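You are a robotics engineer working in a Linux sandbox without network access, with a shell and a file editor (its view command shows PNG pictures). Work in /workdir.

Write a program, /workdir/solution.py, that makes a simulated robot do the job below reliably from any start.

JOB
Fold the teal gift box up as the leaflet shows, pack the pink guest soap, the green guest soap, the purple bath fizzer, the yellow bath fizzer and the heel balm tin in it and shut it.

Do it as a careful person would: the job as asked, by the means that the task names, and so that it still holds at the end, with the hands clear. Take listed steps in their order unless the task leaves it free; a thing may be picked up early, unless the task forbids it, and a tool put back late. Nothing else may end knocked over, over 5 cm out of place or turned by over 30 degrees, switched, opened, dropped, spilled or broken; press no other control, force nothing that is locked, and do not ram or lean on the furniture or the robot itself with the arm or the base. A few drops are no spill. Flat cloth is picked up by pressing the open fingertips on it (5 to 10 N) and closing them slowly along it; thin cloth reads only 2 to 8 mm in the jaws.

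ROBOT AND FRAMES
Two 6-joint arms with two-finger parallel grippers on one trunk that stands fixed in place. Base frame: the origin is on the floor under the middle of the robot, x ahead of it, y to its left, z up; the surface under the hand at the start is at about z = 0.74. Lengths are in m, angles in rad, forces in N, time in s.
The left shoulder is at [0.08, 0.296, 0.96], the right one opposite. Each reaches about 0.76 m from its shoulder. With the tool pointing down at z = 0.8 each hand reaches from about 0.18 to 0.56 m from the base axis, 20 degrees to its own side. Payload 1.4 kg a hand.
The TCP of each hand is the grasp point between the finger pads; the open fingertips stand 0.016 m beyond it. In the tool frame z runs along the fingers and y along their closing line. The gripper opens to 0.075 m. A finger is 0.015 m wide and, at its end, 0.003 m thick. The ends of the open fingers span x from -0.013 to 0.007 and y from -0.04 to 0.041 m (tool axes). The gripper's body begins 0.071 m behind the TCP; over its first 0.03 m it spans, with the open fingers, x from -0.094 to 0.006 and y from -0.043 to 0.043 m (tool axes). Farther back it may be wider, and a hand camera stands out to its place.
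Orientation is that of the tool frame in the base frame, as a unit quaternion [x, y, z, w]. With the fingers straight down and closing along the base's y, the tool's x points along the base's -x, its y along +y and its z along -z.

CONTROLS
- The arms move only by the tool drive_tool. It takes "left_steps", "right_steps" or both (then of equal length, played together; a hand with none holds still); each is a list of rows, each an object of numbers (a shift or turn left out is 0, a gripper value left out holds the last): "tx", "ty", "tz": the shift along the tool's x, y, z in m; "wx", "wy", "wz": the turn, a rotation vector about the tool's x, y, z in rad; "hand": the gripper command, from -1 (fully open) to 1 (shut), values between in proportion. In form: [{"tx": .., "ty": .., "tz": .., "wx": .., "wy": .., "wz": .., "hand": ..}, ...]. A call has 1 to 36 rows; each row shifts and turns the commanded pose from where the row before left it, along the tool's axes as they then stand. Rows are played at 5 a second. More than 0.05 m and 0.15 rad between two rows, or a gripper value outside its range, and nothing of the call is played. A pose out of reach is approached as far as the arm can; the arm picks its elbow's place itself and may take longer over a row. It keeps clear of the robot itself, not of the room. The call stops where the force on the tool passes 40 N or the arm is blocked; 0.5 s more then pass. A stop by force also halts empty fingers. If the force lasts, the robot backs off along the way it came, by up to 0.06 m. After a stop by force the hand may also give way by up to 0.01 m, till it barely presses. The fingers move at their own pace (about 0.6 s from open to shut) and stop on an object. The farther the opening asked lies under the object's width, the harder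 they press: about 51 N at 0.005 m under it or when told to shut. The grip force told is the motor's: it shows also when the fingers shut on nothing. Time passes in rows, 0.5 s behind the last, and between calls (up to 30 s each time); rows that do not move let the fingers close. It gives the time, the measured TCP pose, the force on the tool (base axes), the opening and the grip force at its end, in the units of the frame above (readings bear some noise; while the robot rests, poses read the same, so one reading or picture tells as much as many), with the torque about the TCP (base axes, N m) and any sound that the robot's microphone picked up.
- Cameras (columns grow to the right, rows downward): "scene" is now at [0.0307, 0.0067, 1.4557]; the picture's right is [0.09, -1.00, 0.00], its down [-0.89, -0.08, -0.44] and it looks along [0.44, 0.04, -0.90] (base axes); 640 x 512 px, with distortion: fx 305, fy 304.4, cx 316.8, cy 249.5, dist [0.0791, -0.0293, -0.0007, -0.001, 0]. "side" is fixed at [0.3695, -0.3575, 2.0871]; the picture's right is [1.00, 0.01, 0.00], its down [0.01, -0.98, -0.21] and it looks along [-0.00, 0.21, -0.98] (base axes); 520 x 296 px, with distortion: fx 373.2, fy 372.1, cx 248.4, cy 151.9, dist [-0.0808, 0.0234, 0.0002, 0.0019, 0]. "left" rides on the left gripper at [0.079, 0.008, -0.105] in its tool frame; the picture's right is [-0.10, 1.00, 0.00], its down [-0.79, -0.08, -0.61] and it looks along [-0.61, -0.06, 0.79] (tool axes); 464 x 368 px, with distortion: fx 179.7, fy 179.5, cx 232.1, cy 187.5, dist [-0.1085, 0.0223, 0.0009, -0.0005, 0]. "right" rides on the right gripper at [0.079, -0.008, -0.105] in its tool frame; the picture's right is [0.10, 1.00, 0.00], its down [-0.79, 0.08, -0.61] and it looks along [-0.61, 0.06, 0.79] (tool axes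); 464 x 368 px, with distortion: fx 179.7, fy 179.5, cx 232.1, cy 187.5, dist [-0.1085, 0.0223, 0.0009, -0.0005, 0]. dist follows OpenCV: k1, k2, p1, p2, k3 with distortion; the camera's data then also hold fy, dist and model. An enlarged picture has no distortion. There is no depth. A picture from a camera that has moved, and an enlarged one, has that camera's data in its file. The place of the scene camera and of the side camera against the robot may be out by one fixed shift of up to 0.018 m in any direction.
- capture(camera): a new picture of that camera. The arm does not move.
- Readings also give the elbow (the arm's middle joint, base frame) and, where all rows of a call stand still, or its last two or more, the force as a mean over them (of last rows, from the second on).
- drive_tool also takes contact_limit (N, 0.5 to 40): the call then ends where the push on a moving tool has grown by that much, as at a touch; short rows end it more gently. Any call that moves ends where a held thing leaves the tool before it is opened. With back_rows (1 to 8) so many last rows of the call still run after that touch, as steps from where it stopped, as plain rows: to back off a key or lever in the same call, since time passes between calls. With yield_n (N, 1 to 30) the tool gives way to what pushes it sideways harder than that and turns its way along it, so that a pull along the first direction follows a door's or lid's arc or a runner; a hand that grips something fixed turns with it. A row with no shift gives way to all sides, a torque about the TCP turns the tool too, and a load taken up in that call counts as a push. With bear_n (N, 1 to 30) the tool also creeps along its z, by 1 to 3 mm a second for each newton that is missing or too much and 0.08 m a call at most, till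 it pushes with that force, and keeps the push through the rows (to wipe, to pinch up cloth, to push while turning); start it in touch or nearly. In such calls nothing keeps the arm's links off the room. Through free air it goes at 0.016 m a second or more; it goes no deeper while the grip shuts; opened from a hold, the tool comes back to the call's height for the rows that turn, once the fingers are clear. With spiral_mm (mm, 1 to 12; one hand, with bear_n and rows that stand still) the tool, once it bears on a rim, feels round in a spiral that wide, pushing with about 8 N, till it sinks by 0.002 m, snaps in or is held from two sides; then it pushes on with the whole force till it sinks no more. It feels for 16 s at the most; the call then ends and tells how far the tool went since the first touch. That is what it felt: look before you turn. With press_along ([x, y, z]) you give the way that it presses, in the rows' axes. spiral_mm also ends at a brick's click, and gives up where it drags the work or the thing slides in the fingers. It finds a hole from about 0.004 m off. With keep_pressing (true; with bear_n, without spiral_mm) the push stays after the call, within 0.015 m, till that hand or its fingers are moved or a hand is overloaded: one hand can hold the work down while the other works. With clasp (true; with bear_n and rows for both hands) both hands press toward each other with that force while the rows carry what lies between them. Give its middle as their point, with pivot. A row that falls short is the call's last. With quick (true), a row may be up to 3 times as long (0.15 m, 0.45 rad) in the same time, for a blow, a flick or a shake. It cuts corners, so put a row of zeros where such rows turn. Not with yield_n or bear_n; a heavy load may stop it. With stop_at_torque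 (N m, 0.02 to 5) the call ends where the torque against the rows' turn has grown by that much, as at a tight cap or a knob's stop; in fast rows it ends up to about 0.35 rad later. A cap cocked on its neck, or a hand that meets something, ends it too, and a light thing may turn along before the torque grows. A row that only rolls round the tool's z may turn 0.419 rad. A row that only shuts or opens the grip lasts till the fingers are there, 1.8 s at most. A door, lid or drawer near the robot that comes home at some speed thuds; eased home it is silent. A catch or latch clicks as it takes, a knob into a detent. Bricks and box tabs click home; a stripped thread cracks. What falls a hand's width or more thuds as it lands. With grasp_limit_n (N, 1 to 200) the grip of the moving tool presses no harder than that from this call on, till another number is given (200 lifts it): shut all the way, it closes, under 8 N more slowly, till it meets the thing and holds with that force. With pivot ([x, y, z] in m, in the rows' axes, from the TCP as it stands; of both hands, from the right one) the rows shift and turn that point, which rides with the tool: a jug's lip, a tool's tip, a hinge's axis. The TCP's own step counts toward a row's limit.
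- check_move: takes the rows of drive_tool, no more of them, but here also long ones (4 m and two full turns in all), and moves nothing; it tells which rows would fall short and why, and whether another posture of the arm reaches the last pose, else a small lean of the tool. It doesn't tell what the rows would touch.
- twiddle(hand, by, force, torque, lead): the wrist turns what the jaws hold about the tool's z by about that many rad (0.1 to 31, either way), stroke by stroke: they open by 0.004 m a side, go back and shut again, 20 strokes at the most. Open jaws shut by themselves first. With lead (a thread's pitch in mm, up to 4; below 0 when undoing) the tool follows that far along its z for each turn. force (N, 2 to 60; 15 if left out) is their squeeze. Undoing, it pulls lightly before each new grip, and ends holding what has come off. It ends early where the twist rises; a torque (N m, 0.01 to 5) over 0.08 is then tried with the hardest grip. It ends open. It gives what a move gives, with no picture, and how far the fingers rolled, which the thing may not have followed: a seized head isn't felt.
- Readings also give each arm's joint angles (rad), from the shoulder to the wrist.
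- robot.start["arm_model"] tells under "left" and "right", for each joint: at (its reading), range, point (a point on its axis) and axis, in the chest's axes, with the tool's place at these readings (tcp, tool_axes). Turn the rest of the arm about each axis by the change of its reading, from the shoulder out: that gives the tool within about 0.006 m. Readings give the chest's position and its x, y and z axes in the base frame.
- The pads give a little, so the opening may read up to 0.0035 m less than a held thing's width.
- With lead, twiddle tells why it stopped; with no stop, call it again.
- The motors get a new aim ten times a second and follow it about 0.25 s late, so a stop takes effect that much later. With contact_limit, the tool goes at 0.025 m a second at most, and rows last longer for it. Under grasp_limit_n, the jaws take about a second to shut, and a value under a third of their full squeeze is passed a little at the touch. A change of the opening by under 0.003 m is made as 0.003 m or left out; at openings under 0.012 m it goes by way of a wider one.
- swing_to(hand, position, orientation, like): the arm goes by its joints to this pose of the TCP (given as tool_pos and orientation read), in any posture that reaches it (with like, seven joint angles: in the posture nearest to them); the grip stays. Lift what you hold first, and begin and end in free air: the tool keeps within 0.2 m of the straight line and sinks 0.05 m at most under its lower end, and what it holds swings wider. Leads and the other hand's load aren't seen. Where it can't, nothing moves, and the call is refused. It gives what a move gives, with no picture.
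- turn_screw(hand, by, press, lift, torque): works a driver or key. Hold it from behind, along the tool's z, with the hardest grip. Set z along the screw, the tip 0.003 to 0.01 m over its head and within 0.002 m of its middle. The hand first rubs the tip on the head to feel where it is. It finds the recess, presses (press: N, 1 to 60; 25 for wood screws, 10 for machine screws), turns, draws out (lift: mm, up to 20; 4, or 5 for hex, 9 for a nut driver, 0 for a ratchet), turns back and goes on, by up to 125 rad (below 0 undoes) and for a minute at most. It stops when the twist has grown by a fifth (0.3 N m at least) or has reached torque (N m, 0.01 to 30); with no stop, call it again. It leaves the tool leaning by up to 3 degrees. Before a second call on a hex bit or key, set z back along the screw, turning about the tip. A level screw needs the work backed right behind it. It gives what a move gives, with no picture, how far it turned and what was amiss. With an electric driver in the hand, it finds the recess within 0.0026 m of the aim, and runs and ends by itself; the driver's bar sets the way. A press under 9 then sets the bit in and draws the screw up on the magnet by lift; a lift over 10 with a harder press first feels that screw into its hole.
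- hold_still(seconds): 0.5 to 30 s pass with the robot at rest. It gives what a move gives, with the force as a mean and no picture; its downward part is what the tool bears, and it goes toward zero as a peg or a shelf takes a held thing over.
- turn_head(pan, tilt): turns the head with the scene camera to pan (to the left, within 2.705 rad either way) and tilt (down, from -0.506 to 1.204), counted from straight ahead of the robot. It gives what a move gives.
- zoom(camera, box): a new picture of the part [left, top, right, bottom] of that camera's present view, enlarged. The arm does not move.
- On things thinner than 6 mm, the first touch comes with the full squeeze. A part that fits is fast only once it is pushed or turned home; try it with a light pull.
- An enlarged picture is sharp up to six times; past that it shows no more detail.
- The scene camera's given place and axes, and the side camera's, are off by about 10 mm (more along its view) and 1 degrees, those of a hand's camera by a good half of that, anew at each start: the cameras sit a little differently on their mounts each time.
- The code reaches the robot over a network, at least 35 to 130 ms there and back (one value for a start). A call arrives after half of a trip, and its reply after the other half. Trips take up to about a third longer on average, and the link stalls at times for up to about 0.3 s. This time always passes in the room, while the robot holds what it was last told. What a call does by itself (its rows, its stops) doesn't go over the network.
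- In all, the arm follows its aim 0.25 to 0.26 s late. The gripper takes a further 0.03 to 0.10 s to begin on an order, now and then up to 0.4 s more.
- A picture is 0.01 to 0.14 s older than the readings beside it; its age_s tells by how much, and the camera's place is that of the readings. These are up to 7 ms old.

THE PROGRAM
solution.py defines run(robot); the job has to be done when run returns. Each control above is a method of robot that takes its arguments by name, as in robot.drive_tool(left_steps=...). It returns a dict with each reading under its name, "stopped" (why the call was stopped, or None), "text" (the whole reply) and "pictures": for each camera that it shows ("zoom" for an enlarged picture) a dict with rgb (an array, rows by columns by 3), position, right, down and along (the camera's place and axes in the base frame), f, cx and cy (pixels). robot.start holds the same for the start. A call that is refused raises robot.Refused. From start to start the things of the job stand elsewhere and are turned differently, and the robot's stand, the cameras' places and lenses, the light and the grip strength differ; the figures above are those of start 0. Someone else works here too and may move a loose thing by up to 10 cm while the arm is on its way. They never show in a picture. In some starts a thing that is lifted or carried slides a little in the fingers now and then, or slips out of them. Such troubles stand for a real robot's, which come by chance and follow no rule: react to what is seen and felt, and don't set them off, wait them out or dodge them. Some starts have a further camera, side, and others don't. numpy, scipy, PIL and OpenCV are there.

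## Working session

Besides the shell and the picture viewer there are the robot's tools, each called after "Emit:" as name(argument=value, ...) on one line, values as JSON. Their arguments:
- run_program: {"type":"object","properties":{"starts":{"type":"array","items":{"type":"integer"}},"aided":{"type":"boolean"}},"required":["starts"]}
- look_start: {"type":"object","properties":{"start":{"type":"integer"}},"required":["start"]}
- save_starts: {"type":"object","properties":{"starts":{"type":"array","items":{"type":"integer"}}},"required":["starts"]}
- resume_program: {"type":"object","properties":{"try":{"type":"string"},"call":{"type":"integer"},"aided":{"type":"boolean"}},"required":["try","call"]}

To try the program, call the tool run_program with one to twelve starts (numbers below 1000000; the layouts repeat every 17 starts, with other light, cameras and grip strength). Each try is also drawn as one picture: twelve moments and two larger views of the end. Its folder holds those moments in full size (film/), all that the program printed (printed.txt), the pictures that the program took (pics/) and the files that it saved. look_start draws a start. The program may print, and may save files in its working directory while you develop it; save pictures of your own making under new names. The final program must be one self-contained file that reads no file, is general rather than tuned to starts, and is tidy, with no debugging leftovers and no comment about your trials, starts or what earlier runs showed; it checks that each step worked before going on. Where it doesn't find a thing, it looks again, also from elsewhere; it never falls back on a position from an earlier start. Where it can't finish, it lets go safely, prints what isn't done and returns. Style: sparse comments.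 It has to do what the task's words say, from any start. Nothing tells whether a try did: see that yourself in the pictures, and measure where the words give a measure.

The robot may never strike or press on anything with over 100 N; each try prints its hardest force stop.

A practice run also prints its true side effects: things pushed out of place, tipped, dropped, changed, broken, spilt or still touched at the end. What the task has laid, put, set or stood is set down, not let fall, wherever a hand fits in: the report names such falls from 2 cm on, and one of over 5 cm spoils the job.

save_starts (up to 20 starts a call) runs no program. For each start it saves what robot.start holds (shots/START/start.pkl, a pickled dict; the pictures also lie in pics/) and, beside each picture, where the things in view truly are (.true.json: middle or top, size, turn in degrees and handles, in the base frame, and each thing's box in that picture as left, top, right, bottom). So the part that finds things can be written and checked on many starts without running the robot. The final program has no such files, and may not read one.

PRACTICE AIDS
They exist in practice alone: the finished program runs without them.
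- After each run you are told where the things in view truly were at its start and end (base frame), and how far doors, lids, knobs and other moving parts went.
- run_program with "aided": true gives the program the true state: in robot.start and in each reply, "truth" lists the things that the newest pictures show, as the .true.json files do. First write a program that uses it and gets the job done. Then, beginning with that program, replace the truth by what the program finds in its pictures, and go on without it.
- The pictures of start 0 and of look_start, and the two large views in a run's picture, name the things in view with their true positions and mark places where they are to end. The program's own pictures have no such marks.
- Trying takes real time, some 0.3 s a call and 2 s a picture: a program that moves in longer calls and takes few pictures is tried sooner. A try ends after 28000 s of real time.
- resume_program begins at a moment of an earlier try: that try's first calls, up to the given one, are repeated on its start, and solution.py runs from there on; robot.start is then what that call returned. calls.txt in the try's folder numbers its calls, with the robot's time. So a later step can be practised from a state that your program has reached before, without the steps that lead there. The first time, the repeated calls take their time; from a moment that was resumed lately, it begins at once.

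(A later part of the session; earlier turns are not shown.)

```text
truly, parts that move: teal gift box right side turns from 90 (shut) to 0 (open) degrees: 0 at the start, 0 to 142.2 on the way, 89.5 at the end; teal gift box right front ear turns from 90 (shut) to 0 (open) degrees: -0 at the start, -12.4 to 149.2 on the way, 89.6 at the end; teal gift box right back ear turns from 90 (shut) to 0 (open) degrees: 0 at the start, -12.7 to 147.7 on the way, 89.6 at the end; teal gift box front wall turns from 90 (shut) to 0 (open) degrees: -0 at the start, -0.1 to 91.1 on the way, 89.4 at the end; teal gift box wall top turns from 90 (shut) to 0 (open) degrees: -0 at the start, -0.4 to 97.1 on the way, 90.4 at the end; teal gift box inner wall turns from 90 (shut) to 0 (open) degrees: -0 at the start, -0 to 107.5 on the way, 88.8 at the end; teal gift box back wall turns from 90 (shut) to 0 (open) degrees: -0 at the start, -0.1 to 90.5 on the way, 89.2 at the end; teal gift box right lid wing turns from 90 (shut) to 0 (open) degrees: 0 at the start, 0 to 167.3 on the way, 98.3 at the end
The box is folded, packed and shut.

start 1006: the program ran to its end; ended at 1113 s after 564 calls; force stops 0; side effects: none; picture: runs/106_start1006/film.png
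truly, at the start (base frame, m): teal gift box middle [0.299, -0.21, 0.741], turned 177.0 degrees; pink guest soap middle [0.466, 0.097, 0.753], turned 99.0 degrees; teal gift box inside top [0.299, -0.212, 0.743], turned 177.0 degrees; green guest soap middle [0.376, 0.17, 0.753], turned 99.0 degrees; purple bath fizzer middle [0.458, 0.179, 0.753], turned 96.0 degrees; yellow bath fizzer middle [0.385, 0.089, 0.753], turned 96.0 degrees; heel balm tin middle [0.301, 0.12, 0.753], turned 96.0 degrees; teal gift box left side middle [0.416, -0.217, 0.741], turned to 0.0 degrees (shut 90.0, open 0.0); teal gift box front wall middle [0.305, -0.103, 0.741], turned to -0.0 degrees (shut 90.0, open 0.0); teal gift box left front ear middle [0.422, -0.11, 0.741], turned to -0.0 degrees (shut 90.0, open 0.0); teal gift box wall top middle [0.307, -0.074, 0.741], turned to -0.0 degrees (shut 90.0, open 0.0); teal gift box inner wall middle [0.309, -0.046, 0.741], turned to -0.0 degrees (shut 90.0, open 0.0); teal gift box back wall middle [0.293, -0.317, 0.741], turned to -0.0 degrees (shut 90.0, open 0.0); teal gift box left back ear middle [0.41, -0.324, 0.741], turned to 0.0 degrees (shut 90.0, open 0.0); teal gift box right side middle [0.182, -0.203, 0.741], turned to 0.0 degrees (shut 90.0, open 0.0); teal gift box right front ear middle [0.189, -0.096, 0.741], turned to -0.0 degrees (shut 90.0, open 0.0)
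truly, at the end (base frame, m): teal gift box middle [0.4, -0.086, 0.741], turned -179.0 degrees; pink guest soap middle [0.361, -0.057, 0.752], turned 91.0 degrees; teal gift box inside top [0.4, -0.088, 0.743], turned -179.0 degrees; green guest soap middle [0.433, -0.055, 0.752], turned 91.0 degrees; purple bath fizzer middle [0.401, -0.12, 0.752], turned 96.0 degrees; yellow bath fizzer middle [0.351, -0.111, 0.752], turned 96.0 degrees; heel balm tin middle [0.451, -0.11, 0.752], turned 117.0 degrees; soap tray middle [0.383, 0.129, 0.745], turned 96.0 degrees; yellow t-shirt middle [0.609, 0.349, 0.782], its own corners (two of the hem, then the upper outer ends) [[0.609, 0.423, 0.745], [0.623, 0.35, 0.745], [0.516, 0.296, 0.745], [0.694, 0.399, 0.745]], the middle of its top edge [0.6, 0.27, 0.751], 19% lying open; small washing basket middle [0.61, 0.35, 0.782], turned 180.0 degrees; teal gift box wall top middle [0.398, -0.008, 0.792], turned to 92.4 degrees (shut 90.0, open 0.0); teal gift box right front ear middle [0.336, -0.009, 0.767], turned to 89.6 degrees (shut 90.0, open 0.0); teal gift box front wall middle [0.398, -0.005, 0.767], turned to 89.4 degrees (shut 90.0, open 0.0); teal gift box right back ear middle [0.338, -0.166, 0.767], turned to 89.5 degrees (shut 90.0, open 0.0); teal gift box inner wall middle [0.399, -0.012, 0.767], turned to 86.8 degrees (shut 90.0, open 0.0); teal gift box back wall middle [0.402, -0.169, 0.767], turned to 87.7 degrees (shut 90.0, open 0.0)
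truly, parts that move: teal gift box left side turns from 90 (shut) to 0 (open) degrees: 0 at the start, 0 to 141.2 on the way, 90.5 at the end; teal gift box front wall turns from 90 (shut) to 0 (open) degrees: -0 at the start, -0.1 to 91.2 on the way, 89.4 at the end; teal gift box left front ear turns from 90 (shut) to 0 (open) degrees: -0 at the start, -9.6 to 148.5 on the way, 89.6 at the end; teal gift box wall top turns from 90 (shut) to 0 (open) degrees: -0 at the start, -0.4 to 100.8 on the way, 92.4 at the end; teal gift box inner wall turns from 90 (shut) to 0 (open) degrees: -0 at the start, -0 to 108.7 on the way, 86.8 at the end; teal gift box back wall turns from 90 (shut) to 0 (open) degrees: -0 at the start, -0.3 to 90.4 on the way, 87.7 at the end; teal gift box left back ear turns from 90 (shut) to 0 (open) degrees: 0 at the start, -9.8 to 149 on the way, 89.5 at the end; teal gift box right side turns from 90 (shut) to 0 (open) degrees: 0 at the start, 0 to 143.9 on the way, 89.7 at the end
The box is folded, packed and shut.

start 1007: the program ran to its end; ended at 1074 s after 563 calls; force stops 0; side effects: none; picture: runs/106_start1007/film.png
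truly, at the start (base frame, m): teal gift box middle [0.413, -0.161, 0.741], turned 170.0 degrees; pink guest soap middle [0.31, 0.17, 0.753], turned -87.0 degrees; teal gift box inside top [0.412, -0.163, 0.743], turned 170.0 degrees; green guest soap middle [0.392, 0.088, 0.753], turned -87.0 degrees; purple bath fizzer middle [0.31, 0.088, 0.753], turned -90.0 degrees; yellow bath fizzer middle [0.392, 0.17, 0.753], turned -90.0 degrees; heel balm tin middle [0.472, 0.13, 0.753], turned -90.0 degrees; teal gift box right side middle [0.297, -0.142, 0.741], turned to 0.0 degrees (shut 90.0, open 0.0); teal gift box right front ear middle [0.315, -0.036, 0.741], turned to -0.0 degrees (shut 90.0, open 0.0); soap tray middle [0.39, 0.13, 0.745], turned -90.0 degrees; teal gift box front wall middle [0.431, -0.056, 0.741], turned to -0.0 degrees (shut 90.0, open 0.0); teal gift box wall top middle [0.436, -0.027, 0.741], turned to -0.0 degrees (shut 90.0, open 0.0); teal gift box right back ear middle [0.279, -0.247, 0.741], turned to 0.0 degrees (shut 90.0, open 0.0); teal gift box inner wall middle [0.44, 0.001, 0.741], turned to -0.0 degrees (shut 90.0, open 0.0); teal gift box back wall middle [0.395, -0.267, 0.741], turned to -0.0 degrees (shut 90.0, open 0.0); teal gift box left side middle [0.528, -0.181, 0.741], turned to 0.0 degrees (shut 90.0, open 0.0)
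truly, at the end (base frame, m): teal gift box middle [0.398, -0.079, 0.741], turned -178.0 degrees; pink guest soap middle [0.361, -0.051, 0.752], turned -88.0 degrees; teal gift box inside top [0.398, -0.081, 0.743], turned -178.0 degrees; green guest soap middle [0.431, -0.049, 0.752], turned -88.0 degrees; purple bath fizzer middle [0.398, -0.114, 0.752], turned -87.0 degrees; yellow bath fizzer middle [0.349, -0.108, 0.752], turned -88.0 degrees; heel balm tin middle [0.446, -0.104, 0.752], turned -89.0 degrees; soap tray middle [0.39, 0.13, 0.745], turned -90.0 degrees; teal gift box wall top middle [0.395, 0.0, 0.792], turned to 91.3 degrees (shut 90.0, open 0.0); teal gift box right front ear middle [0.333, -0.002, 0.767], turned to 89.6 degrees (shut 90.0, open 0.0); teal gift box front wall middle [0.395, 0.003, 0.767], turned to 89.4 degrees (shut 90.0, open 0.0); yellow t-shirt middle [0.659, 0.349, 0.782], its own corners (two of the hem, then the upper outer ends) [[0.659, 0.423, 0.745], [0.673, 0.35, 0.745], [0.566, 0.296, 0.745], [0.744, 0.399, 0.745]], the middle of its top edge [0.65, 0.27, 0.751], 19% lying open; teal gift box inner wall middle [0.396, -0.004, 0.767], turned to 87.9 degrees (shut 90.0, open 0.0); teal gift box lid flap middle [0.396, -0.009, 0.767], turned to 85.8 degrees (shut 90.0, open 0.0); small washing basket middle [0.66, 0.35, 0.782], turned 180.0 degrees; teal gift box left front ear middle [0.457, 0.001, 0.767], turned to 89.6 degrees (shut 90.0, open 0.0)
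truly, parts that move: teal gift box right side turns from 90 (shut) to 0 (open) degrees: 0 at the start, 0 to 137.7 on the way, 89.5 at the end; teal gift box right front ear turns from 90 (shut) to 0 (open) degrees: -0 at the start, -4.4 to 149.8 on the way, 89.6 at the end; teal gift box front wall turns from 90 (shut) to 0 (open) degrees: -0 at the start, -0.1 to 91.5 on the way, 89.4 at the end; teal gift box wall top turns from 90 (shut) to 0 (open) degrees: -0 at the start, -0.6 to 97.7 on the way, 91.3 at the end; teal gift box right back ear turns from 90 (shut) to 0 (open) degrees: 0 at the start, -4.5 to 149 on the way, 89.5 at the end; teal gift box inner wall turns from 90 (shut) to 0 (open) degrees: -0 at the start, -0 to 107.7 on the way, 87.9 at the end; teal gift box back wall turns from 90 (shut) to 0 (open) degrees: -0 at the start, -1.2 to 90.5 on the way, 87.7 at the end; teal gift box left side turns from 90 (shut) to 0 (open) degrees: 0 at the start, 0 to 142.1 on the way, 90.8 at the end
The box is folded, packed and shut.

start 1008: the program ran to its end; ended at 1149 s after 575 calls; force stops 0; side effects: none; picture: runs/106_start1008/film.png
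truly, at the start (base frame, m): teal gift box middle [0.441, -0.243, 0.741], turned 174.0 degrees; pink guest soap middle [0.451, 0.084, 0.753], turned -82.0 degrees; teal gift box inside top [0.441, -0.245, 0.743], turned 174.0 degrees; green guest soap middle [0.54, 0.009, 0.753], turned -82.0 degrees; purple bath fizzer middle [0.458, 0.002, 0.753], turned -85.0 degrees; yellow bath fizzer middle [0.532, 0.091, 0.753], turned -85.0 degrees; heel balm tin middle [0.616, 0.059, 0.753], turned -85.0 degrees; teal gift box right side middle [0.325, -0.231, 0.741], turned to 0.0 degrees (shut 90.0, open 0.0); teal gift box right front ear middle [0.336, -0.124, 0.741], turned to -0.0 degrees (shut 90.0, open 0.0); teal gift box right back ear middle [0.314, -0.337, 0.741], turned to 0.0 degrees (shut 90.0, open 0.0); teal gift box front wall middle [0.453, -0.136, 0.741], turned to -0.0 degrees (shut 90.0, open 0.0); teal gift box back wall middle [0.43, -0.35, 0.741], turned to -0.0 degrees (shut 90.0, open 0.0); teal gift box wall top middle [0.455, -0.108, 0.741], turned to -0.0 degrees (shut 90.0, open 0.0); teal gift box inner wall middle [0.458, -0.079, 0.741], turned to -0.0 degrees (shut 90.0, open 0.0); teal gift box right lid wing middle [0.313, -0.443, 0.741], turned to 0.0 degrees (shut 90.0, open 0.0); teal gift box left side middle [0.558, -0.255, 0.741], turned to 0.0 degrees (shut 90.0, open 0.0)
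truly, at the end (base frame, m): teal gift box middle [0.397, -0.142, 0.741], turned -178.0 degrees; pink guest soap middle [0.359, -0.109, 0.752], turned -90.0 degrees; teal gift box inside top [0.397, -0.144, 0.743], turned -178.0 degrees; green guest soap middle [0.431, -0.106, 0.752], turned -86.0 degrees; purple bath fizzer middle [0.398, -0.182, 0.752], turned -84.0 degrees; yellow bath fizzer middle [0.341, -0.167, 0.752], turned -87.0 degrees; heel balm tin middle [0.449, -0.167, 0.752], turned -80.0 degrees; soap tray middle [0.533, 0.053, 0.745], turned -84.0 degrees; teal gift box wall top middle [0.394, -0.063, 0.792], turned to 91.1 degrees (shut 90.0, open 0.0); teal gift box right front ear middle [0.332, -0.066, 0.767], turned to 89.6 degrees (shut 90.0, open 0.0); teal gift box front wall middle [0.394, -0.06, 0.767], turned to 89.4 degrees (shut 90.0, open 0.0); teal gift box back wall middle [0.4, -0.225, 0.767], turned to 87.7 degrees (shut 90.0, open 0.0); teal gift box inner wall middle [0.394, -0.067, 0.767], turned to 88.1 degrees (shut 90.0, open 0.0); teal gift box lid flap middle [0.394, -0.072, 0.765], turned to 85.2 degrees (shut 90.0, open 0.0); teal gift box left front ear middle [0.457, -0.061, 0.767], turned to 89.6 degrees (shut 90.0, open 0.0); teal gift box left back ear middle [0.463, -0.218, 0.767], turned to 89.5 degrees (shut 90.0, open 0.0)
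truly, parts that move: teal gift box right side turns from 90 (shut) to 0 (open) degrees: 0 at the start, 0 to 142.9 on the way, 89.6 at the end; teal gift box right front ear turns from 90 (shut) to 0 (open) degrees: -0 at the start, -13.9 to 149.1 on the way, 89.6 at the end; teal gift box right back ear turns from 90 (shut) to 0 (open) degrees: 0 at the start, -14.2 to 147.9 on the way, 89.5 at the end; teal gift box front wall turns from 90 (shut) to 0 (open) degrees: -0 at the start, -0.8 to 91.2 on the way, 89.4 at the end; teal gift box back wall turns from 90 (shut) to 0 (open) degrees: -0 at the start, -0.4 to 90.5 on the way, 87.7 at the end; teal gift box wall top turns from 90 (shut) to 0 (open) degrees: -0 at the start, -1.3 to 96.9 on the way, 91.1 at the end; teal gift box inner wall turns from 90 (shut) to 0 (open) degrees: -0 at the start, -0 to 109.7 on the way, 88.1 at the end; teal gift box right lid wing turns from 90 (shut) to 0 (open) degrees: 0 at the start, 0 to 172 on the way, 101.2 at the end
The box is folded, packed and shut.

start 1009: the program ran to its end; ended at 1167 s after 602 calls; force stops 1, the hardest at 40 N; side effects: none; picture: runs/106_start1009/film.png
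truly, at the start (base frame, m): teal gift box middle [0.485, -0.113, 0.741], turned -159.0 degrees; pink guest soap middle [0.41, 0.22, 0.753], turned -87.0 degrees; teal gift box inside top [0.486, -0.115, 0.743], turned -159.0 degrees; green guest soap middle [0.492, 0.138, 0.753], turned -87.0 degrees; purple bath fizzer middle [0.41, 0.138, 0.753], turned -90.0 degrees; yellow bath fizzer middle [0.492, 0.22, 0.753], turned -90.0 degrees; heel balm tin middle [0.572, 0.18, 0.753], turned -90.0 degrees; teal gift box right front ear middle [0.337, -0.055, 0.741], turned to -0.0 degrees (shut 90.0, open 0.0); teal gift box right side middle [0.376, -0.156, 0.741], turned to 0.0 degrees (shut 90.0, open 0.0); soap tray middle [0.49, 0.18, 0.745], turned -90.0 degrees; teal gift box front wall middle [0.446, -0.013, 0.741], turned to -0.0 degrees (shut 90.0, open 0.0); teal gift box inner wall middle [0.425, 0.04, 0.741], turned to -0.0 degrees (shut 90.0, open 0.0); teal gift box wall top middle [0.436, 0.014, 0.741], turned to -0.0 degrees (shut 90.0, open 0.0); teal gift box right back ear middle [0.415, -0.255, 0.741], turned to 0.0 degrees (shut 90.0, open 0.0); teal gift box left front ear middle [0.555, 0.03, 0.741], turned to -0.0 degrees (shut 90.0, open 0.0); teal gift box back wall middle [0.524, -0.213, 0.741], turned to -0.0 degrees (shut 90.0, open 0.0)
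truly, at the end (base frame, m): teal gift box middle [0.396, -0.083, 0.741], turned -179.0 degrees; pink guest soap middle [0.358, -0.056, 0.752], turned -89.0 degrees; green guest soap middle [0.429, -0.054, 0.752], turned -89.0 degrees; purple bath fizzer middle [0.396, -0.118, 0.752], turned -88.0 degrees; heel balm tin middle [0.444, -0.105, 0.752], turned -89.0 degrees; soap tray middle [0.49, 0.181, 0.745], turned -90.0 degrees; teal gift box wall top middle [0.395, -0.004, 0.792], turned to 91.4 degrees (shut 90.0, open 0.0); teal gift box right front ear middle [0.333, -0.005, 0.767], turned to 89.6 degrees (shut 90.0, open 0.0); teal gift box front wall middle [0.395, -0.001, 0.767], turned to 89.4 degrees (shut 90.0, open 0.0); teal gift box inner wall middle [0.395, -0.008, 0.767], turned to 87.8 degrees (shut 90.0, open 0.0); teal gift box lid flap middle [0.395, -0.013, 0.765], turned to 85.0 degrees (shut 90.0, open 0.0); teal gift box left front ear middle [0.457, -0.004, 0.767], turned to 89.6 degrees (shut 90.0, open 0.0)
truly, parts that move: teal gift box right front ear turns from 90 (shut) to 0 (open) degrees: -0 at the start, -10.8 to 150.5 on the way, 89.6 at the end; teal gift box right side turns from 90 (shut) to 0 (open) degrees: 0 at the start, 0 to 141.6 on the way, 90.2 at the end; teal gift box front wall turns from 90 (shut) to 0 (open) degrees: -0 at the start, -0.1 to 91.6 on the way, 89.4 at the end; teal gift box inner wall turns from 90 (shut) to 0 (open) degrees: -0 at the start, -0 to 106.4 on the way, 87.8 at the end; teal gift box wall top turns from 90 (shut) to 0 (open) degrees: -0 at the start, -0.1 to 93.9 on the way, 91.4 at the end; teal gift box right back ear turns from 90 (shut) to 0 (open) degrees: 0 at the start, -11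 to 148.5 on the way, 89.5 at the end; teal gift box left front ear turns from 90 (shut) to 0 (open) degrees: -0 at the start, -12 to 150.8 on the way, 89.6 at the end; teal gift box back wall turns from 90 (shut) to 0 (open) degrees: -0 at the start, -0.1 to 90.5 on the way, 87.7 at the end
The box is folded, packed and shut.

start 1010: the program ran to its end; ended at 1175 s after 619 calls; force stops 1, the hardest at 40 N; side effects: none; picture: runs/106_start1010/film.png
truly, at the start (base frame, m): teal gift box middle [0.474, -0.176, 0.741], turned -172.0 degrees; pink guest soap middle [0.41, 0.22, 0.753], turned -87.0 degrees; teal gift box inside top [0.474, -0.177, 0.743], turned -172.0 degrees; green guest soap middle [0.492, 0.138, 0.753], turned -87.0 degrees; purple bath fizzer middle [0.41, 0.138, 0.753], turned -90.0 degrees; yellow bath fizzer middle [0.492, 0.22, 0.753], turned -90.0 degrees; heel balm tin middle [0.572, 0.18, 0.753], turned -90.0 degrees; teal gift box right front ear middle [0.342, -0.087, 0.741], turned to -0.0 degrees (shut 90.0, open 0.0); teal gift box right side middle [0.358, -0.193, 0.741], turned to 0.0 degrees (shut 90.0, open 0.0); teal gift box wall top middle [0.454, -0.041, 0.741], turned to -0.0 degrees (shut 90.0, open 0.0); teal gift box front wall middle [0.458, -0.07, 0.741], turned to -0.0 degrees (shut 90.0, open 0.0); teal gift box inner wall middle [0.449, -0.013, 0.741], turned to -0.0 degrees (shut 90.0, open 0.0); soap tray middle [0.49, 0.18, 0.745], turned -90.0 degrees; teal gift box right back ear middle [0.374, -0.299, 0.741], turned to 0.0 degrees (shut 90.0, open 0.0); teal gift box left front ear middle [0.574, -0.052, 0.741], turned to -0.0 degrees (shut 90.0, open 0.0); teal gift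 box back wall middle [0.489, -0.282, 0.741], turned to -0.0 degrees (shut 90.0, open 0.0)
truly, at the end (base frame, m): teal gift box middle [0.396, -0.086, 0.741], turned 179.0 degrees; pink guest soap middle [0.366, -0.057, 0.752], turned -90.0 degrees; teal gift box inside top [0.396, -0.087, 0.743], turned 179.0 degrees; green guest soap middle [0.43, -0.059, 0.752], turned -91.0 degrees; purple bath fizzer middle [0.395, -0.12, 0.752], turned -89.0 degrees; yellow bath fizzer middle [0.348, -0.113, 0.752], turned -89.0 degrees; heel balm tin middle [0.444, -0.112, 0.752], turned -90.0 degrees; soap tray middle [0.49, 0.179, 0.745], turned -90.0 degrees; teal gift box wall top middle [0.397, -0.007, 0.792], turned to 92.3 degrees (shut 90.0, open 0.0); teal gift box right front ear middle [0.335, -0.007, 0.767], turned to 89.6 degrees (shut 90.0, open 0.0); teal gift box front wall middle [0.397, -0.004, 0.767], turned to 89.4 degrees (shut 90.0, open 0.0); teal gift box inner wall middle [0.397, -0.011, 0.767], turned to 86.9 degrees (shut 90.0, open 0.0); teal gift box lid flap middle [0.397, -0.016, 0.765], turned to 85.0 degrees (shut 90.0, open 0.0); teal gift box left front ear middle [0.459, -0.008, 0.767], turned to 89.6 degrees (shut 90.0, open 0.0)
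truly, parts that move: teal gift box right front ear turns from 90 (shut) to 0 (open) degrees: -0 at the start, -9.2 to 149.7 on the way, 89.6 at the end; teal gift box right side turns from 90 (shut) to 0 (open) degrees: 0 at the start, 0 to 140.6 on the way, 89.7 at the end; teal gift box wall top turns from 90 (shut) to 0 (open) degrees: -0 at the start, -0.3 to 97 on the way, 92.3 at the end; teal gift box front wall turns from 90 (shut) to 0 (open) degrees: -0 at the start, -0.1 to 91.5 on the way, 89.4 at the end; teal gift box inner wall turns from 90 (shut) to 0 (open) degrees: -0 at the start, -0 to 104.5 on the way, 86.9 at the end; teal gift box right back ear turns from 90 (shut) to 0 (open) degrees: 0 at the start, -9.4 to 148.7 on the way, 89.5 at the end; teal gift box left front ear turns from 90 (shut) to 0 (open) degrees: -0 at the start, -14.9 to 149.5 on the way, 89.6 at the end; teal gift box back wall turns from 90 (shut) to 0 (open) degrees: -0 at the start, -0.3 to 90.5 on the way, 87.7 at the end
The box is folded, packed and shut.

start 1011: the program ran to its end; ended at 1075 s after 547 calls; force stops 0; side effects: none; picture: runs/106_start1011/film.png
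truly, at the start (base frame, m): teal gift box middle [0.42, -0.257, 0.741], turned 175.0 degrees; pink guest soap middle [0.36, 0.07, 0.753], turned -87.0 degrees; teal gift box inside top [0.42, -0.259, 0.743], turned 175.0 degrees; green guest soap middle [0.442, -0.012, 0.753], turned -87.0 degrees; purple bath fizzer middle [0.36, -0.012, 0.753], turned -90.0 degrees; yellow bath fizzer middle [0.442, 0.07, 0.753], turned -90.0 degrees; heel balm tin middle [0.522, 0.03, 0.753], turned -90.0 degrees; teal gift box right side middle [0.304, -0.246, 0.741], turned to 0.0 degrees (shut 90.0, open 0.0); teal gift box right back ear middle [0.294, -0.353, 0.741], turned to 0.0 degrees (shut 90.0, open 0.0); teal gift box right front ear middle [0.314, -0.139, 0.741], turned to -0.0 degrees (shut 90.0, open 0.0); teal gift box back wall middle [0.411, -0.364, 0.741], turned to -0.0 degrees (shut 90.0, open 0.0); teal gift box front wall middle [0.43, -0.15, 0.741], turned to -0.0 degrees (shut 90.0, open 0.0); teal gift box wall top middle [0.433, -0.121, 0.741], turned to -0.0 degrees (shut 90.0, open 0.0); teal gift box inner wall middle [0.435, -0.093, 0.741], turned to -0.0 degrees (shut 90.0, open 0.0); teal gift box right lid wing middle [0.295, -0.459, 0.741], turned to 0.0 degrees (shut 90.0, open 0.0); teal gift box left side middle [0.537, -0.268, 0.741], turned to 0.0 degrees (shut 90.0, open 0.0)
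truly, at the end (base frame, m): teal gift box middle [0.399, -0.155, 0.741], turned -178.0 degrees; pink guest soap middle [0.366, -0.123, 0.752], turned -89.0 degrees; teal gift box inside top [0.399, -0.157, 0.743], turned -178.0 degrees; green guest soap middle [0.433, -0.119, 0.752], turned -85.0 degrees; purple bath fizzer middle [0.399, -0.193, 0.752], turned -88.0 degrees; yellow bath fizzer middle [0.348, -0.184, 0.752], turned -91.0 degrees; heel balm tin middle [0.45, -0.18, 0.752], turned -87.0 degrees; soap tray middle [0.442, 0.034, 0.745], turned -90.0 degrees; teal gift box right back ear middle [0.339, -0.236, 0.767], turned to 89.5 degrees (shut 90.0, open 0.0); teal gift box back wall middle [0.402, -0.238, 0.767], turned to 87.7 degrees (shut 90.0, open 0.0); teal gift box wall top middle [0.396, -0.077, 0.792], turned to 91.0 degrees (shut 90.0, open 0.0); teal gift box left back ear middle [0.465, -0.232, 0.767], turned to 89.5 degrees (shut 90.0, open 0.0); teal gift box right front ear middle [0.334, -0.079, 0.767], turned to 89.6 degrees (shut 90.0, open 0.0); yellow t-shirt middle [0.709, 0.249, 0.782], its own corners (two of the hem, then the upper outer ends) [[0.709, 0.323, 0.745], [0.723, 0.25, 0.745], [0.616, 0.196, 0.745], [0.794, 0.299, 0.745]], the middle of its top edge [0.7, 0.17, 0.751], 19% lying open; teal gift box front wall middle [0.396, -0.073, 0.767], turned to 89.4 degrees (shut 90.0, open 0.0)
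truly, parts that move: teal gift box right side turns from 90 (shut) to 0 (open) degrees: 0 at the start, 0 to 141.7 on the way, 89.7 at the end; teal gift box right back ear turns from 90 (shut) to 0 (open) degrees: 0 at the start, -11.6 to 149.4 on the way, 89.5 at the end; teal gift box right front ear turns from 90 (shut) to 0 (open) degrees: -0 at the start, -11.4 to 149 on the way, 89.6 at the end; teal gift box back wall turns from 90 (shut) to 0 (open) degrees: -0 at the start, -0.3 to 90.5 on the way, 87.7 at the end; teal gift box front wall turns from 90 (shut) to 0 (open) degrees: -0 at the start, -0.1 to 91.5 on the way, 89.4 at the end; teal gift box wall top turns from 90 (shut) to 0 (open) degrees: -0 at the start, -0.3 to 97 on the way, 91 at the end; teal gift box inner wall turns from 90 (shut) to 0 (open) degrees: -0 at the start, -0 to 107.3 on the way, 88.2 at the end; teal gift box right lid wing turns from 90 (shut) to 0 (open) degrees: 0 at the start, 0 to 163.1 on the way, 91.6 at the end
The box is folded, packed and shut.

start 1012: the program ran to its end; ended at 1078 s after 542 calls; force stops 0; side effects: none; picture: runs/106_start1012/film.png
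truly, at the start (base frame, m): teal gift box middle [0.463, -0.099, 0.741], turned -150.0 degrees; pink guest soap middle [0.41, 0.27, 0.753], turned -87.0 degrees; teal gift box inside top [0.464, -0.1, 0.743], turned -150.0 degrees; green guest soap middle [0.492, 0.188, 0.753], turned -87.0 degrees; purple bath fizzer middle [0.41, 0.188, 0.753], turned -90.0 degrees; yellow bath fizzer middle [0.492, 0.27, 0.753], turned -90.0 degrees; heel balm tin middle [0.572, 0.23, 0.753], turned -90.0 degrees; teal gift box right front ear middle [0.308, -0.064, 0.741], turned to -0.0 degrees (shut 90.0, open 0.0); soap tray middle [0.49, 0.23, 0.745], turned -90.0 degrees; teal gift box right side middle [0.361, -0.157, 0.741], turned to 0.0 degrees (shut 90.0, open 0.0); teal gift box wall top middle [0.395, 0.019, 0.741], turned to -0.0 degrees (shut 90.0, open 0.0); teal gift box front wall middle [0.409, -0.006, 0.741], turned to -0.0 degrees (shut 90.0, open 0.0); teal gift box inner wall middle [0.381, 0.044, 0.741], turned to -0.0 degrees (shut 90.0, open 0.0); teal gift box left front ear middle [0.511, 0.053, 0.741], turned to -0.0 degrees (shut 90.0, open 0.0); teal gift box right back ear middle [0.415, -0.249, 0.741], turned to 0.0 degrees (shut 90.0, open 0.0); teal gift box back wall middle [0.517, -0.191, 0.741], turned to -0.0 degrees (shut 90.0, open 0.0)
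truly, at the end (base frame, m): teal gift box middle [0.406, -0.078, 0.741], turned -180.0 degrees; pink guest soap middle [0.371, -0.052, 0.752], turned -89.0 degrees; teal gift box inside top [0.406, -0.08, 0.743], turned -180.0 degrees; green guest soap middle [0.439, -0.05, 0.752], turned -89.0 degrees; yellow bath fizzer middle [0.352, -0.104, 0.752], turned -89.0 degrees; heel balm tin middle [0.453, -0.104, 0.752], turned -89.0 degrees; soap tray middle [0.49, 0.23, 0.745], turned -90.0 degrees; teal gift box wall top middle [0.406, 0.0, 0.792], turned to 91.9 degrees (shut 90.0, open 0.0); teal gift box right front ear middle [0.343, 0.0, 0.767], turned to 89.6 degrees (shut 90.0, open 0.0); teal gift box front wall middle [0.406, 0.003, 0.767], turned to 89.4 degrees (shut 90.0, open 0.0); teal gift box inner wall middle [0.406, -0.004, 0.767], turned to 87.3 degrees (shut 90.0, open 0.0); teal gift box lid flap middle [0.406, -0.008, 0.765], turned to 85.0 degrees (shut 90.0, open 0.0); teal gift box left front ear middle [0.468, 0.0, 0.767], turned to 89.6 degrees (shut 90.0, open 0.0)
truly, parts that move: teal gift box right front ear turns from 90 (shut) to 0 (open) degrees: -0 at the start, -3.8 to 150 on the way, 89.6 at the end; teal gift box right side turns from 90 (shut) to 0 (open) degrees: 0 at the start, 0 to 137.2 on the way, 89.7 at the end; teal gift box wall top turns from 90 (shut) to 0 (open) degrees: -0 at the start, -0.4 to 96.8 on the way, 91.9 at the end; teal gift box front wall turns from 90 (shut) to 0 (open) degrees: -0 at the start, -0.4 to 91.6 on the way, 89.4 at the end; teal gift box inner wall turns from 90 (shut) to 0 (open) degrees: -0 at the start, -0 to 108.7 on the way, 87.3 at the end; teal gift box left front ear turns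 from 90 (shut) to 0 (open) degrees: -0 at the start, -14.9 to 150.9 on the way, 89.6 at the end; teal gift box right back ear turns from 90 (shut) to 0 (open) degrees: 0 at the start, -3.9 to 148.7 on the way, 89.5 at the end; teal gift box back wall turns from 90 (shut) to 0 (open) degrees: -0 at the start, -0.2 to 90.5 on the way, 87.7 at the end
The box is folded, packed and shut.

start 1013: the program ran to its end; ended at 1134 s after 630 calls; force stops 1, the hardest at 112 N; side effects: none; picture: runs/106_start1013/film.png
truly, at the start (base frame, m): teal gift box middle [0.466, -0.238, 0.741], turned -172.0 degrees; pink guest soap middle [0.394, 0.106, 0.753], turned -85.0 degrees; teal gift box inside top [0.466, -0.24, 0.743], turned -172.0 degrees; green guest soap middle [0.479, 0.027, 0.753], turned -85.0 degrees; purple bath fizzer middle [0.397, 0.024, 0.753], turned -88.0 degrees; yellow bath fizzer middle [0.475, 0.109, 0.753], turned -88.0 degrees; heel balm tin middle [0.557, 0.072, 0.753], turned -88.0 degrees; teal gift box right front ear middle [0.335, -0.148, 0.741], turned to -0.0 degrees (shut 90.0, open 0.0); teal gift box right side middle [0.35, -0.254, 0.741], turned to 0.0 degrees (shut 90.0, open 0.0); teal gift box front wall middle [0.451, -0.132, 0.741], turned to -0.0 degrees (shut 90.0, open 0.0); teal gift box wall top middle [0.447, -0.103, 0.741], turned to -0.0 degrees (shut 90.0, open 0.0); teal gift box inner wall middle [0.443, -0.075, 0.741], turned to -0.0 degrees (shut 90.0, open 0.0); teal gift box right back ear middle [0.365, -0.36, 0.741], turned to 0.0 degrees (shut 90.0, open 0.0); teal gift box back wall middle [0.481, -0.344, 0.741], turned to -0.0 degrees (shut 90.0, open 0.0); teal gift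 box left front ear middle [0.567, -0.115, 0.741], turned to -0.0 degrees (shut 90.0, open 0.0); teal gift box left side middle [0.582, -0.221, 0.741], turned to 0.0 degrees (shut 90.0, open 0.0)
truly, at the end (base frame, m): teal gift box middle [0.397, -0.092, 0.741], turned -180.0 degrees; pink guest soap middle [0.36, -0.068, 0.752], turned -90.0 degrees; teal gift box inside top [0.397, -0.094, 0.743], turned -180.0 degrees; green guest soap middle [0.43, -0.066, 0.752], turned -90.0 degrees; purple bath fizzer middle [0.395, -0.129, 0.752], turned -86.0 degrees; yellow bath fizzer middle [0.346, -0.122, 0.752], turned -86.0 degrees; heel balm tin middle [0.444, -0.117, 0.752], turned -86.0 degrees; teal gift box lid flap middle [0.399, -0.325, 0.896], turned to 58.1 degrees (shut 90.0, open 0.0); teal gift box right lid wing middle [0.316, -0.261, 0.842], turned to 102.3 degrees (shut 90.0, open 0.0); teal gift box lid middle [0.398, -0.271, 0.825], turned to 0.2 degrees (shut 90.0, open 0.0); teal gift box left lid wing middle [0.483, -0.26, 0.842], turned to 95.9 degrees (shut 90.0, open 0.0); soap tray middle [0.464, 0.1, 0.745], turned -88.0 degrees; teal gift box wall top middle [0.397, -0.014, 0.792], turned to 92.7 degrees (shut 90.0, open 0.0); teal gift box right front ear middle [0.334, -0.014, 0.767], turned to 89.6 degrees (shut 90.0, open 0.0); teal gift box back wall middle [0.398, -0.193, 0.758], turned to 40.7 degrees (shut 90.0, open 0.0); teal gift box front wall middle [0.397, -0.011, 0.767], turned to 89.5 degrees (shut 90.0, open 0.0)
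truly, parts that move: teal gift box right front ear turns from 90 (shut) to 0 (open) degrees: -0 at the start, -5.6 to 149.3 on the way, 89.6 at the end; teal gift box right side turns from 90 (shut) to 0 (open) degrees: 0 at the start, 0 to 138.5 on the way, 89.7 at the end; teal gift box front wall turns from 90 (shut) to 0 (open) degrees: -0 at the start, -0.1 to 91.7 on the way, 89.5 at the end; teal gift box wall top turns from 90 (shut) to 0 (open) degrees: -0 at the start, -0.4 to 101.9 on the way, 92.7 at the end; teal gift box inner wall turns from 90 (shut) to 0 (open) degrees: -0 at the start, -0.1 to 108.5 on the way, 86.5 at the end; teal gift box right back ear turns from 90 (shut) to 0 (open) degrees: 0 at the start, -5.7 to 149.5 on the way, 86.5 at the end; teal gift box back wall turns from 90 (shut) to 0 (open) degrees: -0 at the start, -0.5 to 40.7 on the way, 40.7 at the end; teal gift box left front ear turns from 90 (shut) to 0 (open) degrees: -0 at the start, -16.5 to 149.1 on the way, 89.6 at the end
Stopped: the yellow bath fizzer is not in sight. Not done: pack the treats; shut the lid; put the tray back.

start 1015: the program ran to its end; ended at 1064 s after 540 calls; force stops 1, the hardest at 40 N; side effects: none; picture: runs/106_start1015/film.png
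truly, at the start (base frame, m): teal gift box middle [0.471, -0.276, 0.741], turned 179.0 degrees; pink guest soap middle [0.41, 0.12, 0.753], turned -87.0 degrees; teal gift box inside top [0.471, -0.278, 0.743], turned 179.0 degrees; green guest soap middle [0.492, 0.038, 0.753], turned -87.0 degrees; purple bath fizzer middle [0.41, 0.038, 0.753], turned -90.0 degrees; yellow bath fizzer middle [0.492, 0.12, 0.753], turned -90.0 degrees; heel balm tin middle [0.572, 0.08, 0.753], turned -90.0 degrees; teal gift box right front ear middle [0.356, -0.167, 0.741], turned to -0.0 degrees (shut 90.0, open 0.0); teal gift box right side middle [0.354, -0.275, 0.741], turned to 0.0 degrees (shut 90.0, open 0.0); teal gift box front wall middle [0.473, -0.169, 0.741], turned to -0.0 degrees (shut 90.0, open 0.0); teal gift box wall top middle [0.473, -0.14, 0.741], turned to -0.0 degrees (shut 90.0, open 0.0); teal gift box inner wall middle [0.474, -0.112, 0.741], turned to -0.0 degrees (shut 90.0, open 0.0); teal gift box right back ear middle [0.352, -0.381, 0.741], turned to 0.0 degrees (shut 90.0, open 0.0); teal gift box back wall middle [0.469, -0.384, 0.741], turned to -0.0 degrees (shut 90.0, open 0.0); teal gift box left front ear middle [0.59, -0.171, 0.741], turned to -0.0 degrees (shut 90.0, open 0.0); teal gift box left side middle [0.588, -0.278, 0.741], turned to 0.0 degrees (shut 90.0, open 0.0)
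truly, at the end (base frame, m): teal gift box middle [0.399, -0.086, 0.741], turned 180.0 degrees; pink guest soap middle [0.361, -0.059, 0.752], turned -90.0 degrees; teal gift box inside top [0.399, -0.088, 0.743], turned 180.0 degrees; green guest soap middle [0.431, -0.059, 0.752], turned -90.0 degrees; purple bath fizzer middle [0.399, -0.12, 0.752], turned -88.0 degrees; yellow bath fizzer middle [0.35, -0.11, 0.752], turned -89.0 degrees; heel balm tin middle [0.447, -0.111, 0.752], turned -89.0 degrees; soap tray middle [0.478, 0.094, 0.745], turned -90.0 degrees; teal gift box wall top middle [0.4, -0.008, 0.792], turned to 92.6 degrees (shut 90.0, open 0.0); teal gift box right front ear middle [0.337, -0.008, 0.767], turned to 89.6 degrees (shut 90.0, open 0.0); teal gift box front wall middle [0.4, -0.005, 0.767], turned to 89.5 degrees (shut 90.0, open 0.0); teal gift box inner wall middle [0.399, -0.012, 0.767], turned to 86.6 degrees (shut 90.0, open 0.0); teal gift box lid flap middle [0.399, -0.016, 0.765], turned to 85.0 degrees (shut 90.0, open 0.0); teal gift box left front ear middle [0.462, -0.008, 0.767], turned to 89.6 degrees (shut 90.0, open 0.0); teal gift box right side middle [0.307, -0.086, 0.767], turned to 89.7 degrees (shut 90.0, open 0.0)
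truly, parts that move: teal gift box right front ear turns from 90 (shut) to 0 (open) degrees: -0 at the start, -9.6 to 149.2 on the way, 89.6 at the end; teal gift box right side turns from 90 (shut) to 0 (open) degrees: 0 at the start, 0 to 140.8 on the way, 89.7 at the end; teal gift box front wall turns from 90 (shut) to 0 (open) degrees: -0 at the start, -0.1 to 90.9 on the way, 89.5 at the end; teal gift box wall top turns from 90 (shut) to 0 (open) degrees: -0 at the start, -0.3 to 97.2 on the way, 92.6 at the end; teal gift box inner wall turns from 90 (shut) to 0 (open) degrees: -0 at the start, -0 to 108 on the way, 86.6 at the end; teal gift box right back ear turns from 90 (shut) to 0 (open) degrees: 0 at the start, -9.9 to 148.4 on the way, 89.5 at the end; teal gift box back wall turns from 90 (shut) to 0 (open) degrees: -0 at the start, -0.2 to 90.5 on the way, 87.7 at the end; teal gift box left front ear turns from 90 (shut) to 0 (open) degrees: -0 at the start, -24.3 to 148.6 on the way, 89.6 at the end
The box is folded, packed and shut.
```

```bash
cd /workdir && cp -r src src_106 && cat runs/106_start1013/printed.txt | tail -5; ls runs/106_start1013 runs/106_start1013/film; head -5 runs/106_start1013/calls.txt; grep -n -i "stop\|force" runs/106_start10*/calls.txt | cut -c1-250 | head -20; cat mp.py; cat dev/probe.py
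```

```text
Stopped: the yellow bath fizzer is not in sight. Not done: pack the treats; shut the lid; put the tray back.
runs/106_start1013:
calls.txt
film
film.png
pics
printed.txt
solution.py

runs/106_start1013/film:
00_0s.png
01_32s.png
02_80s.png
03_121s.png
04_174s.png
05_274s.png
06_387s.png
07_593s.png
08_695s.png
09_814s.png
10_1004s.png
11_1134s.png
1 2.2 s drive_tool
2 6.0 s drive_tool
3 7.2 s turn_head
4 7.3 s capture
5 7.5 s zoom
# mp.py RUN call... : mosaic of the pictures taken at these calls of calls.txt
import sys,glob
from PIL import Image, ImageDraw
r=sys.argv[1]
calls=[int(l.split()[0]) for l in open(f'runs/{r}/calls.txt') if l.split()[-1] in('zoom','capture')]
pics=sorted(p for p in glob.glob(f'runs/{r}/pics/*.png') if '/000_' not in p)
assert len(calls)==len(pics),(len(calls),len(pics))
M=dict(zip(calls,pics))
ns=[]
for a in sys.argv[2:]:
    if '-' in a: lo,hi=map(int,a.split('-')); ns+=[c for c in calls if lo<=c<=hi]
    else: ns.append(int(a))
c=3 if len(ns)<=9 else 4 if len(ns)<=16 else 5; w=1500//c; h=w*4//5
W=Image.new('RGB',(w*c,h*((len(ns)+c-1)//c)))
for i,n in enumerate(ns):
    im=Image.open(M[n]).convert('RGB').resize((w,h)); ImageDraw.Draw(im).text((5,5),str(n),fill='red'); W.paste(im,(i%c*w,i//c*h))
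W.save('/tmp/m.png')
import numpy as np, pickle
def run(robot):
    r=robot.start
    print(r['text'][:1500])
    print(r.get('stopped'))
    r=robot.capture(camera='scene')
    print([(t['name'].replace('teal gift box',''),t.get('now'),t.get('centre') if t['name']=='teal gift box' else '') for t in r['truth'] if 'box' in t['name']])
    robot.capture(camera='left'); robot.capture(camera='right')
```

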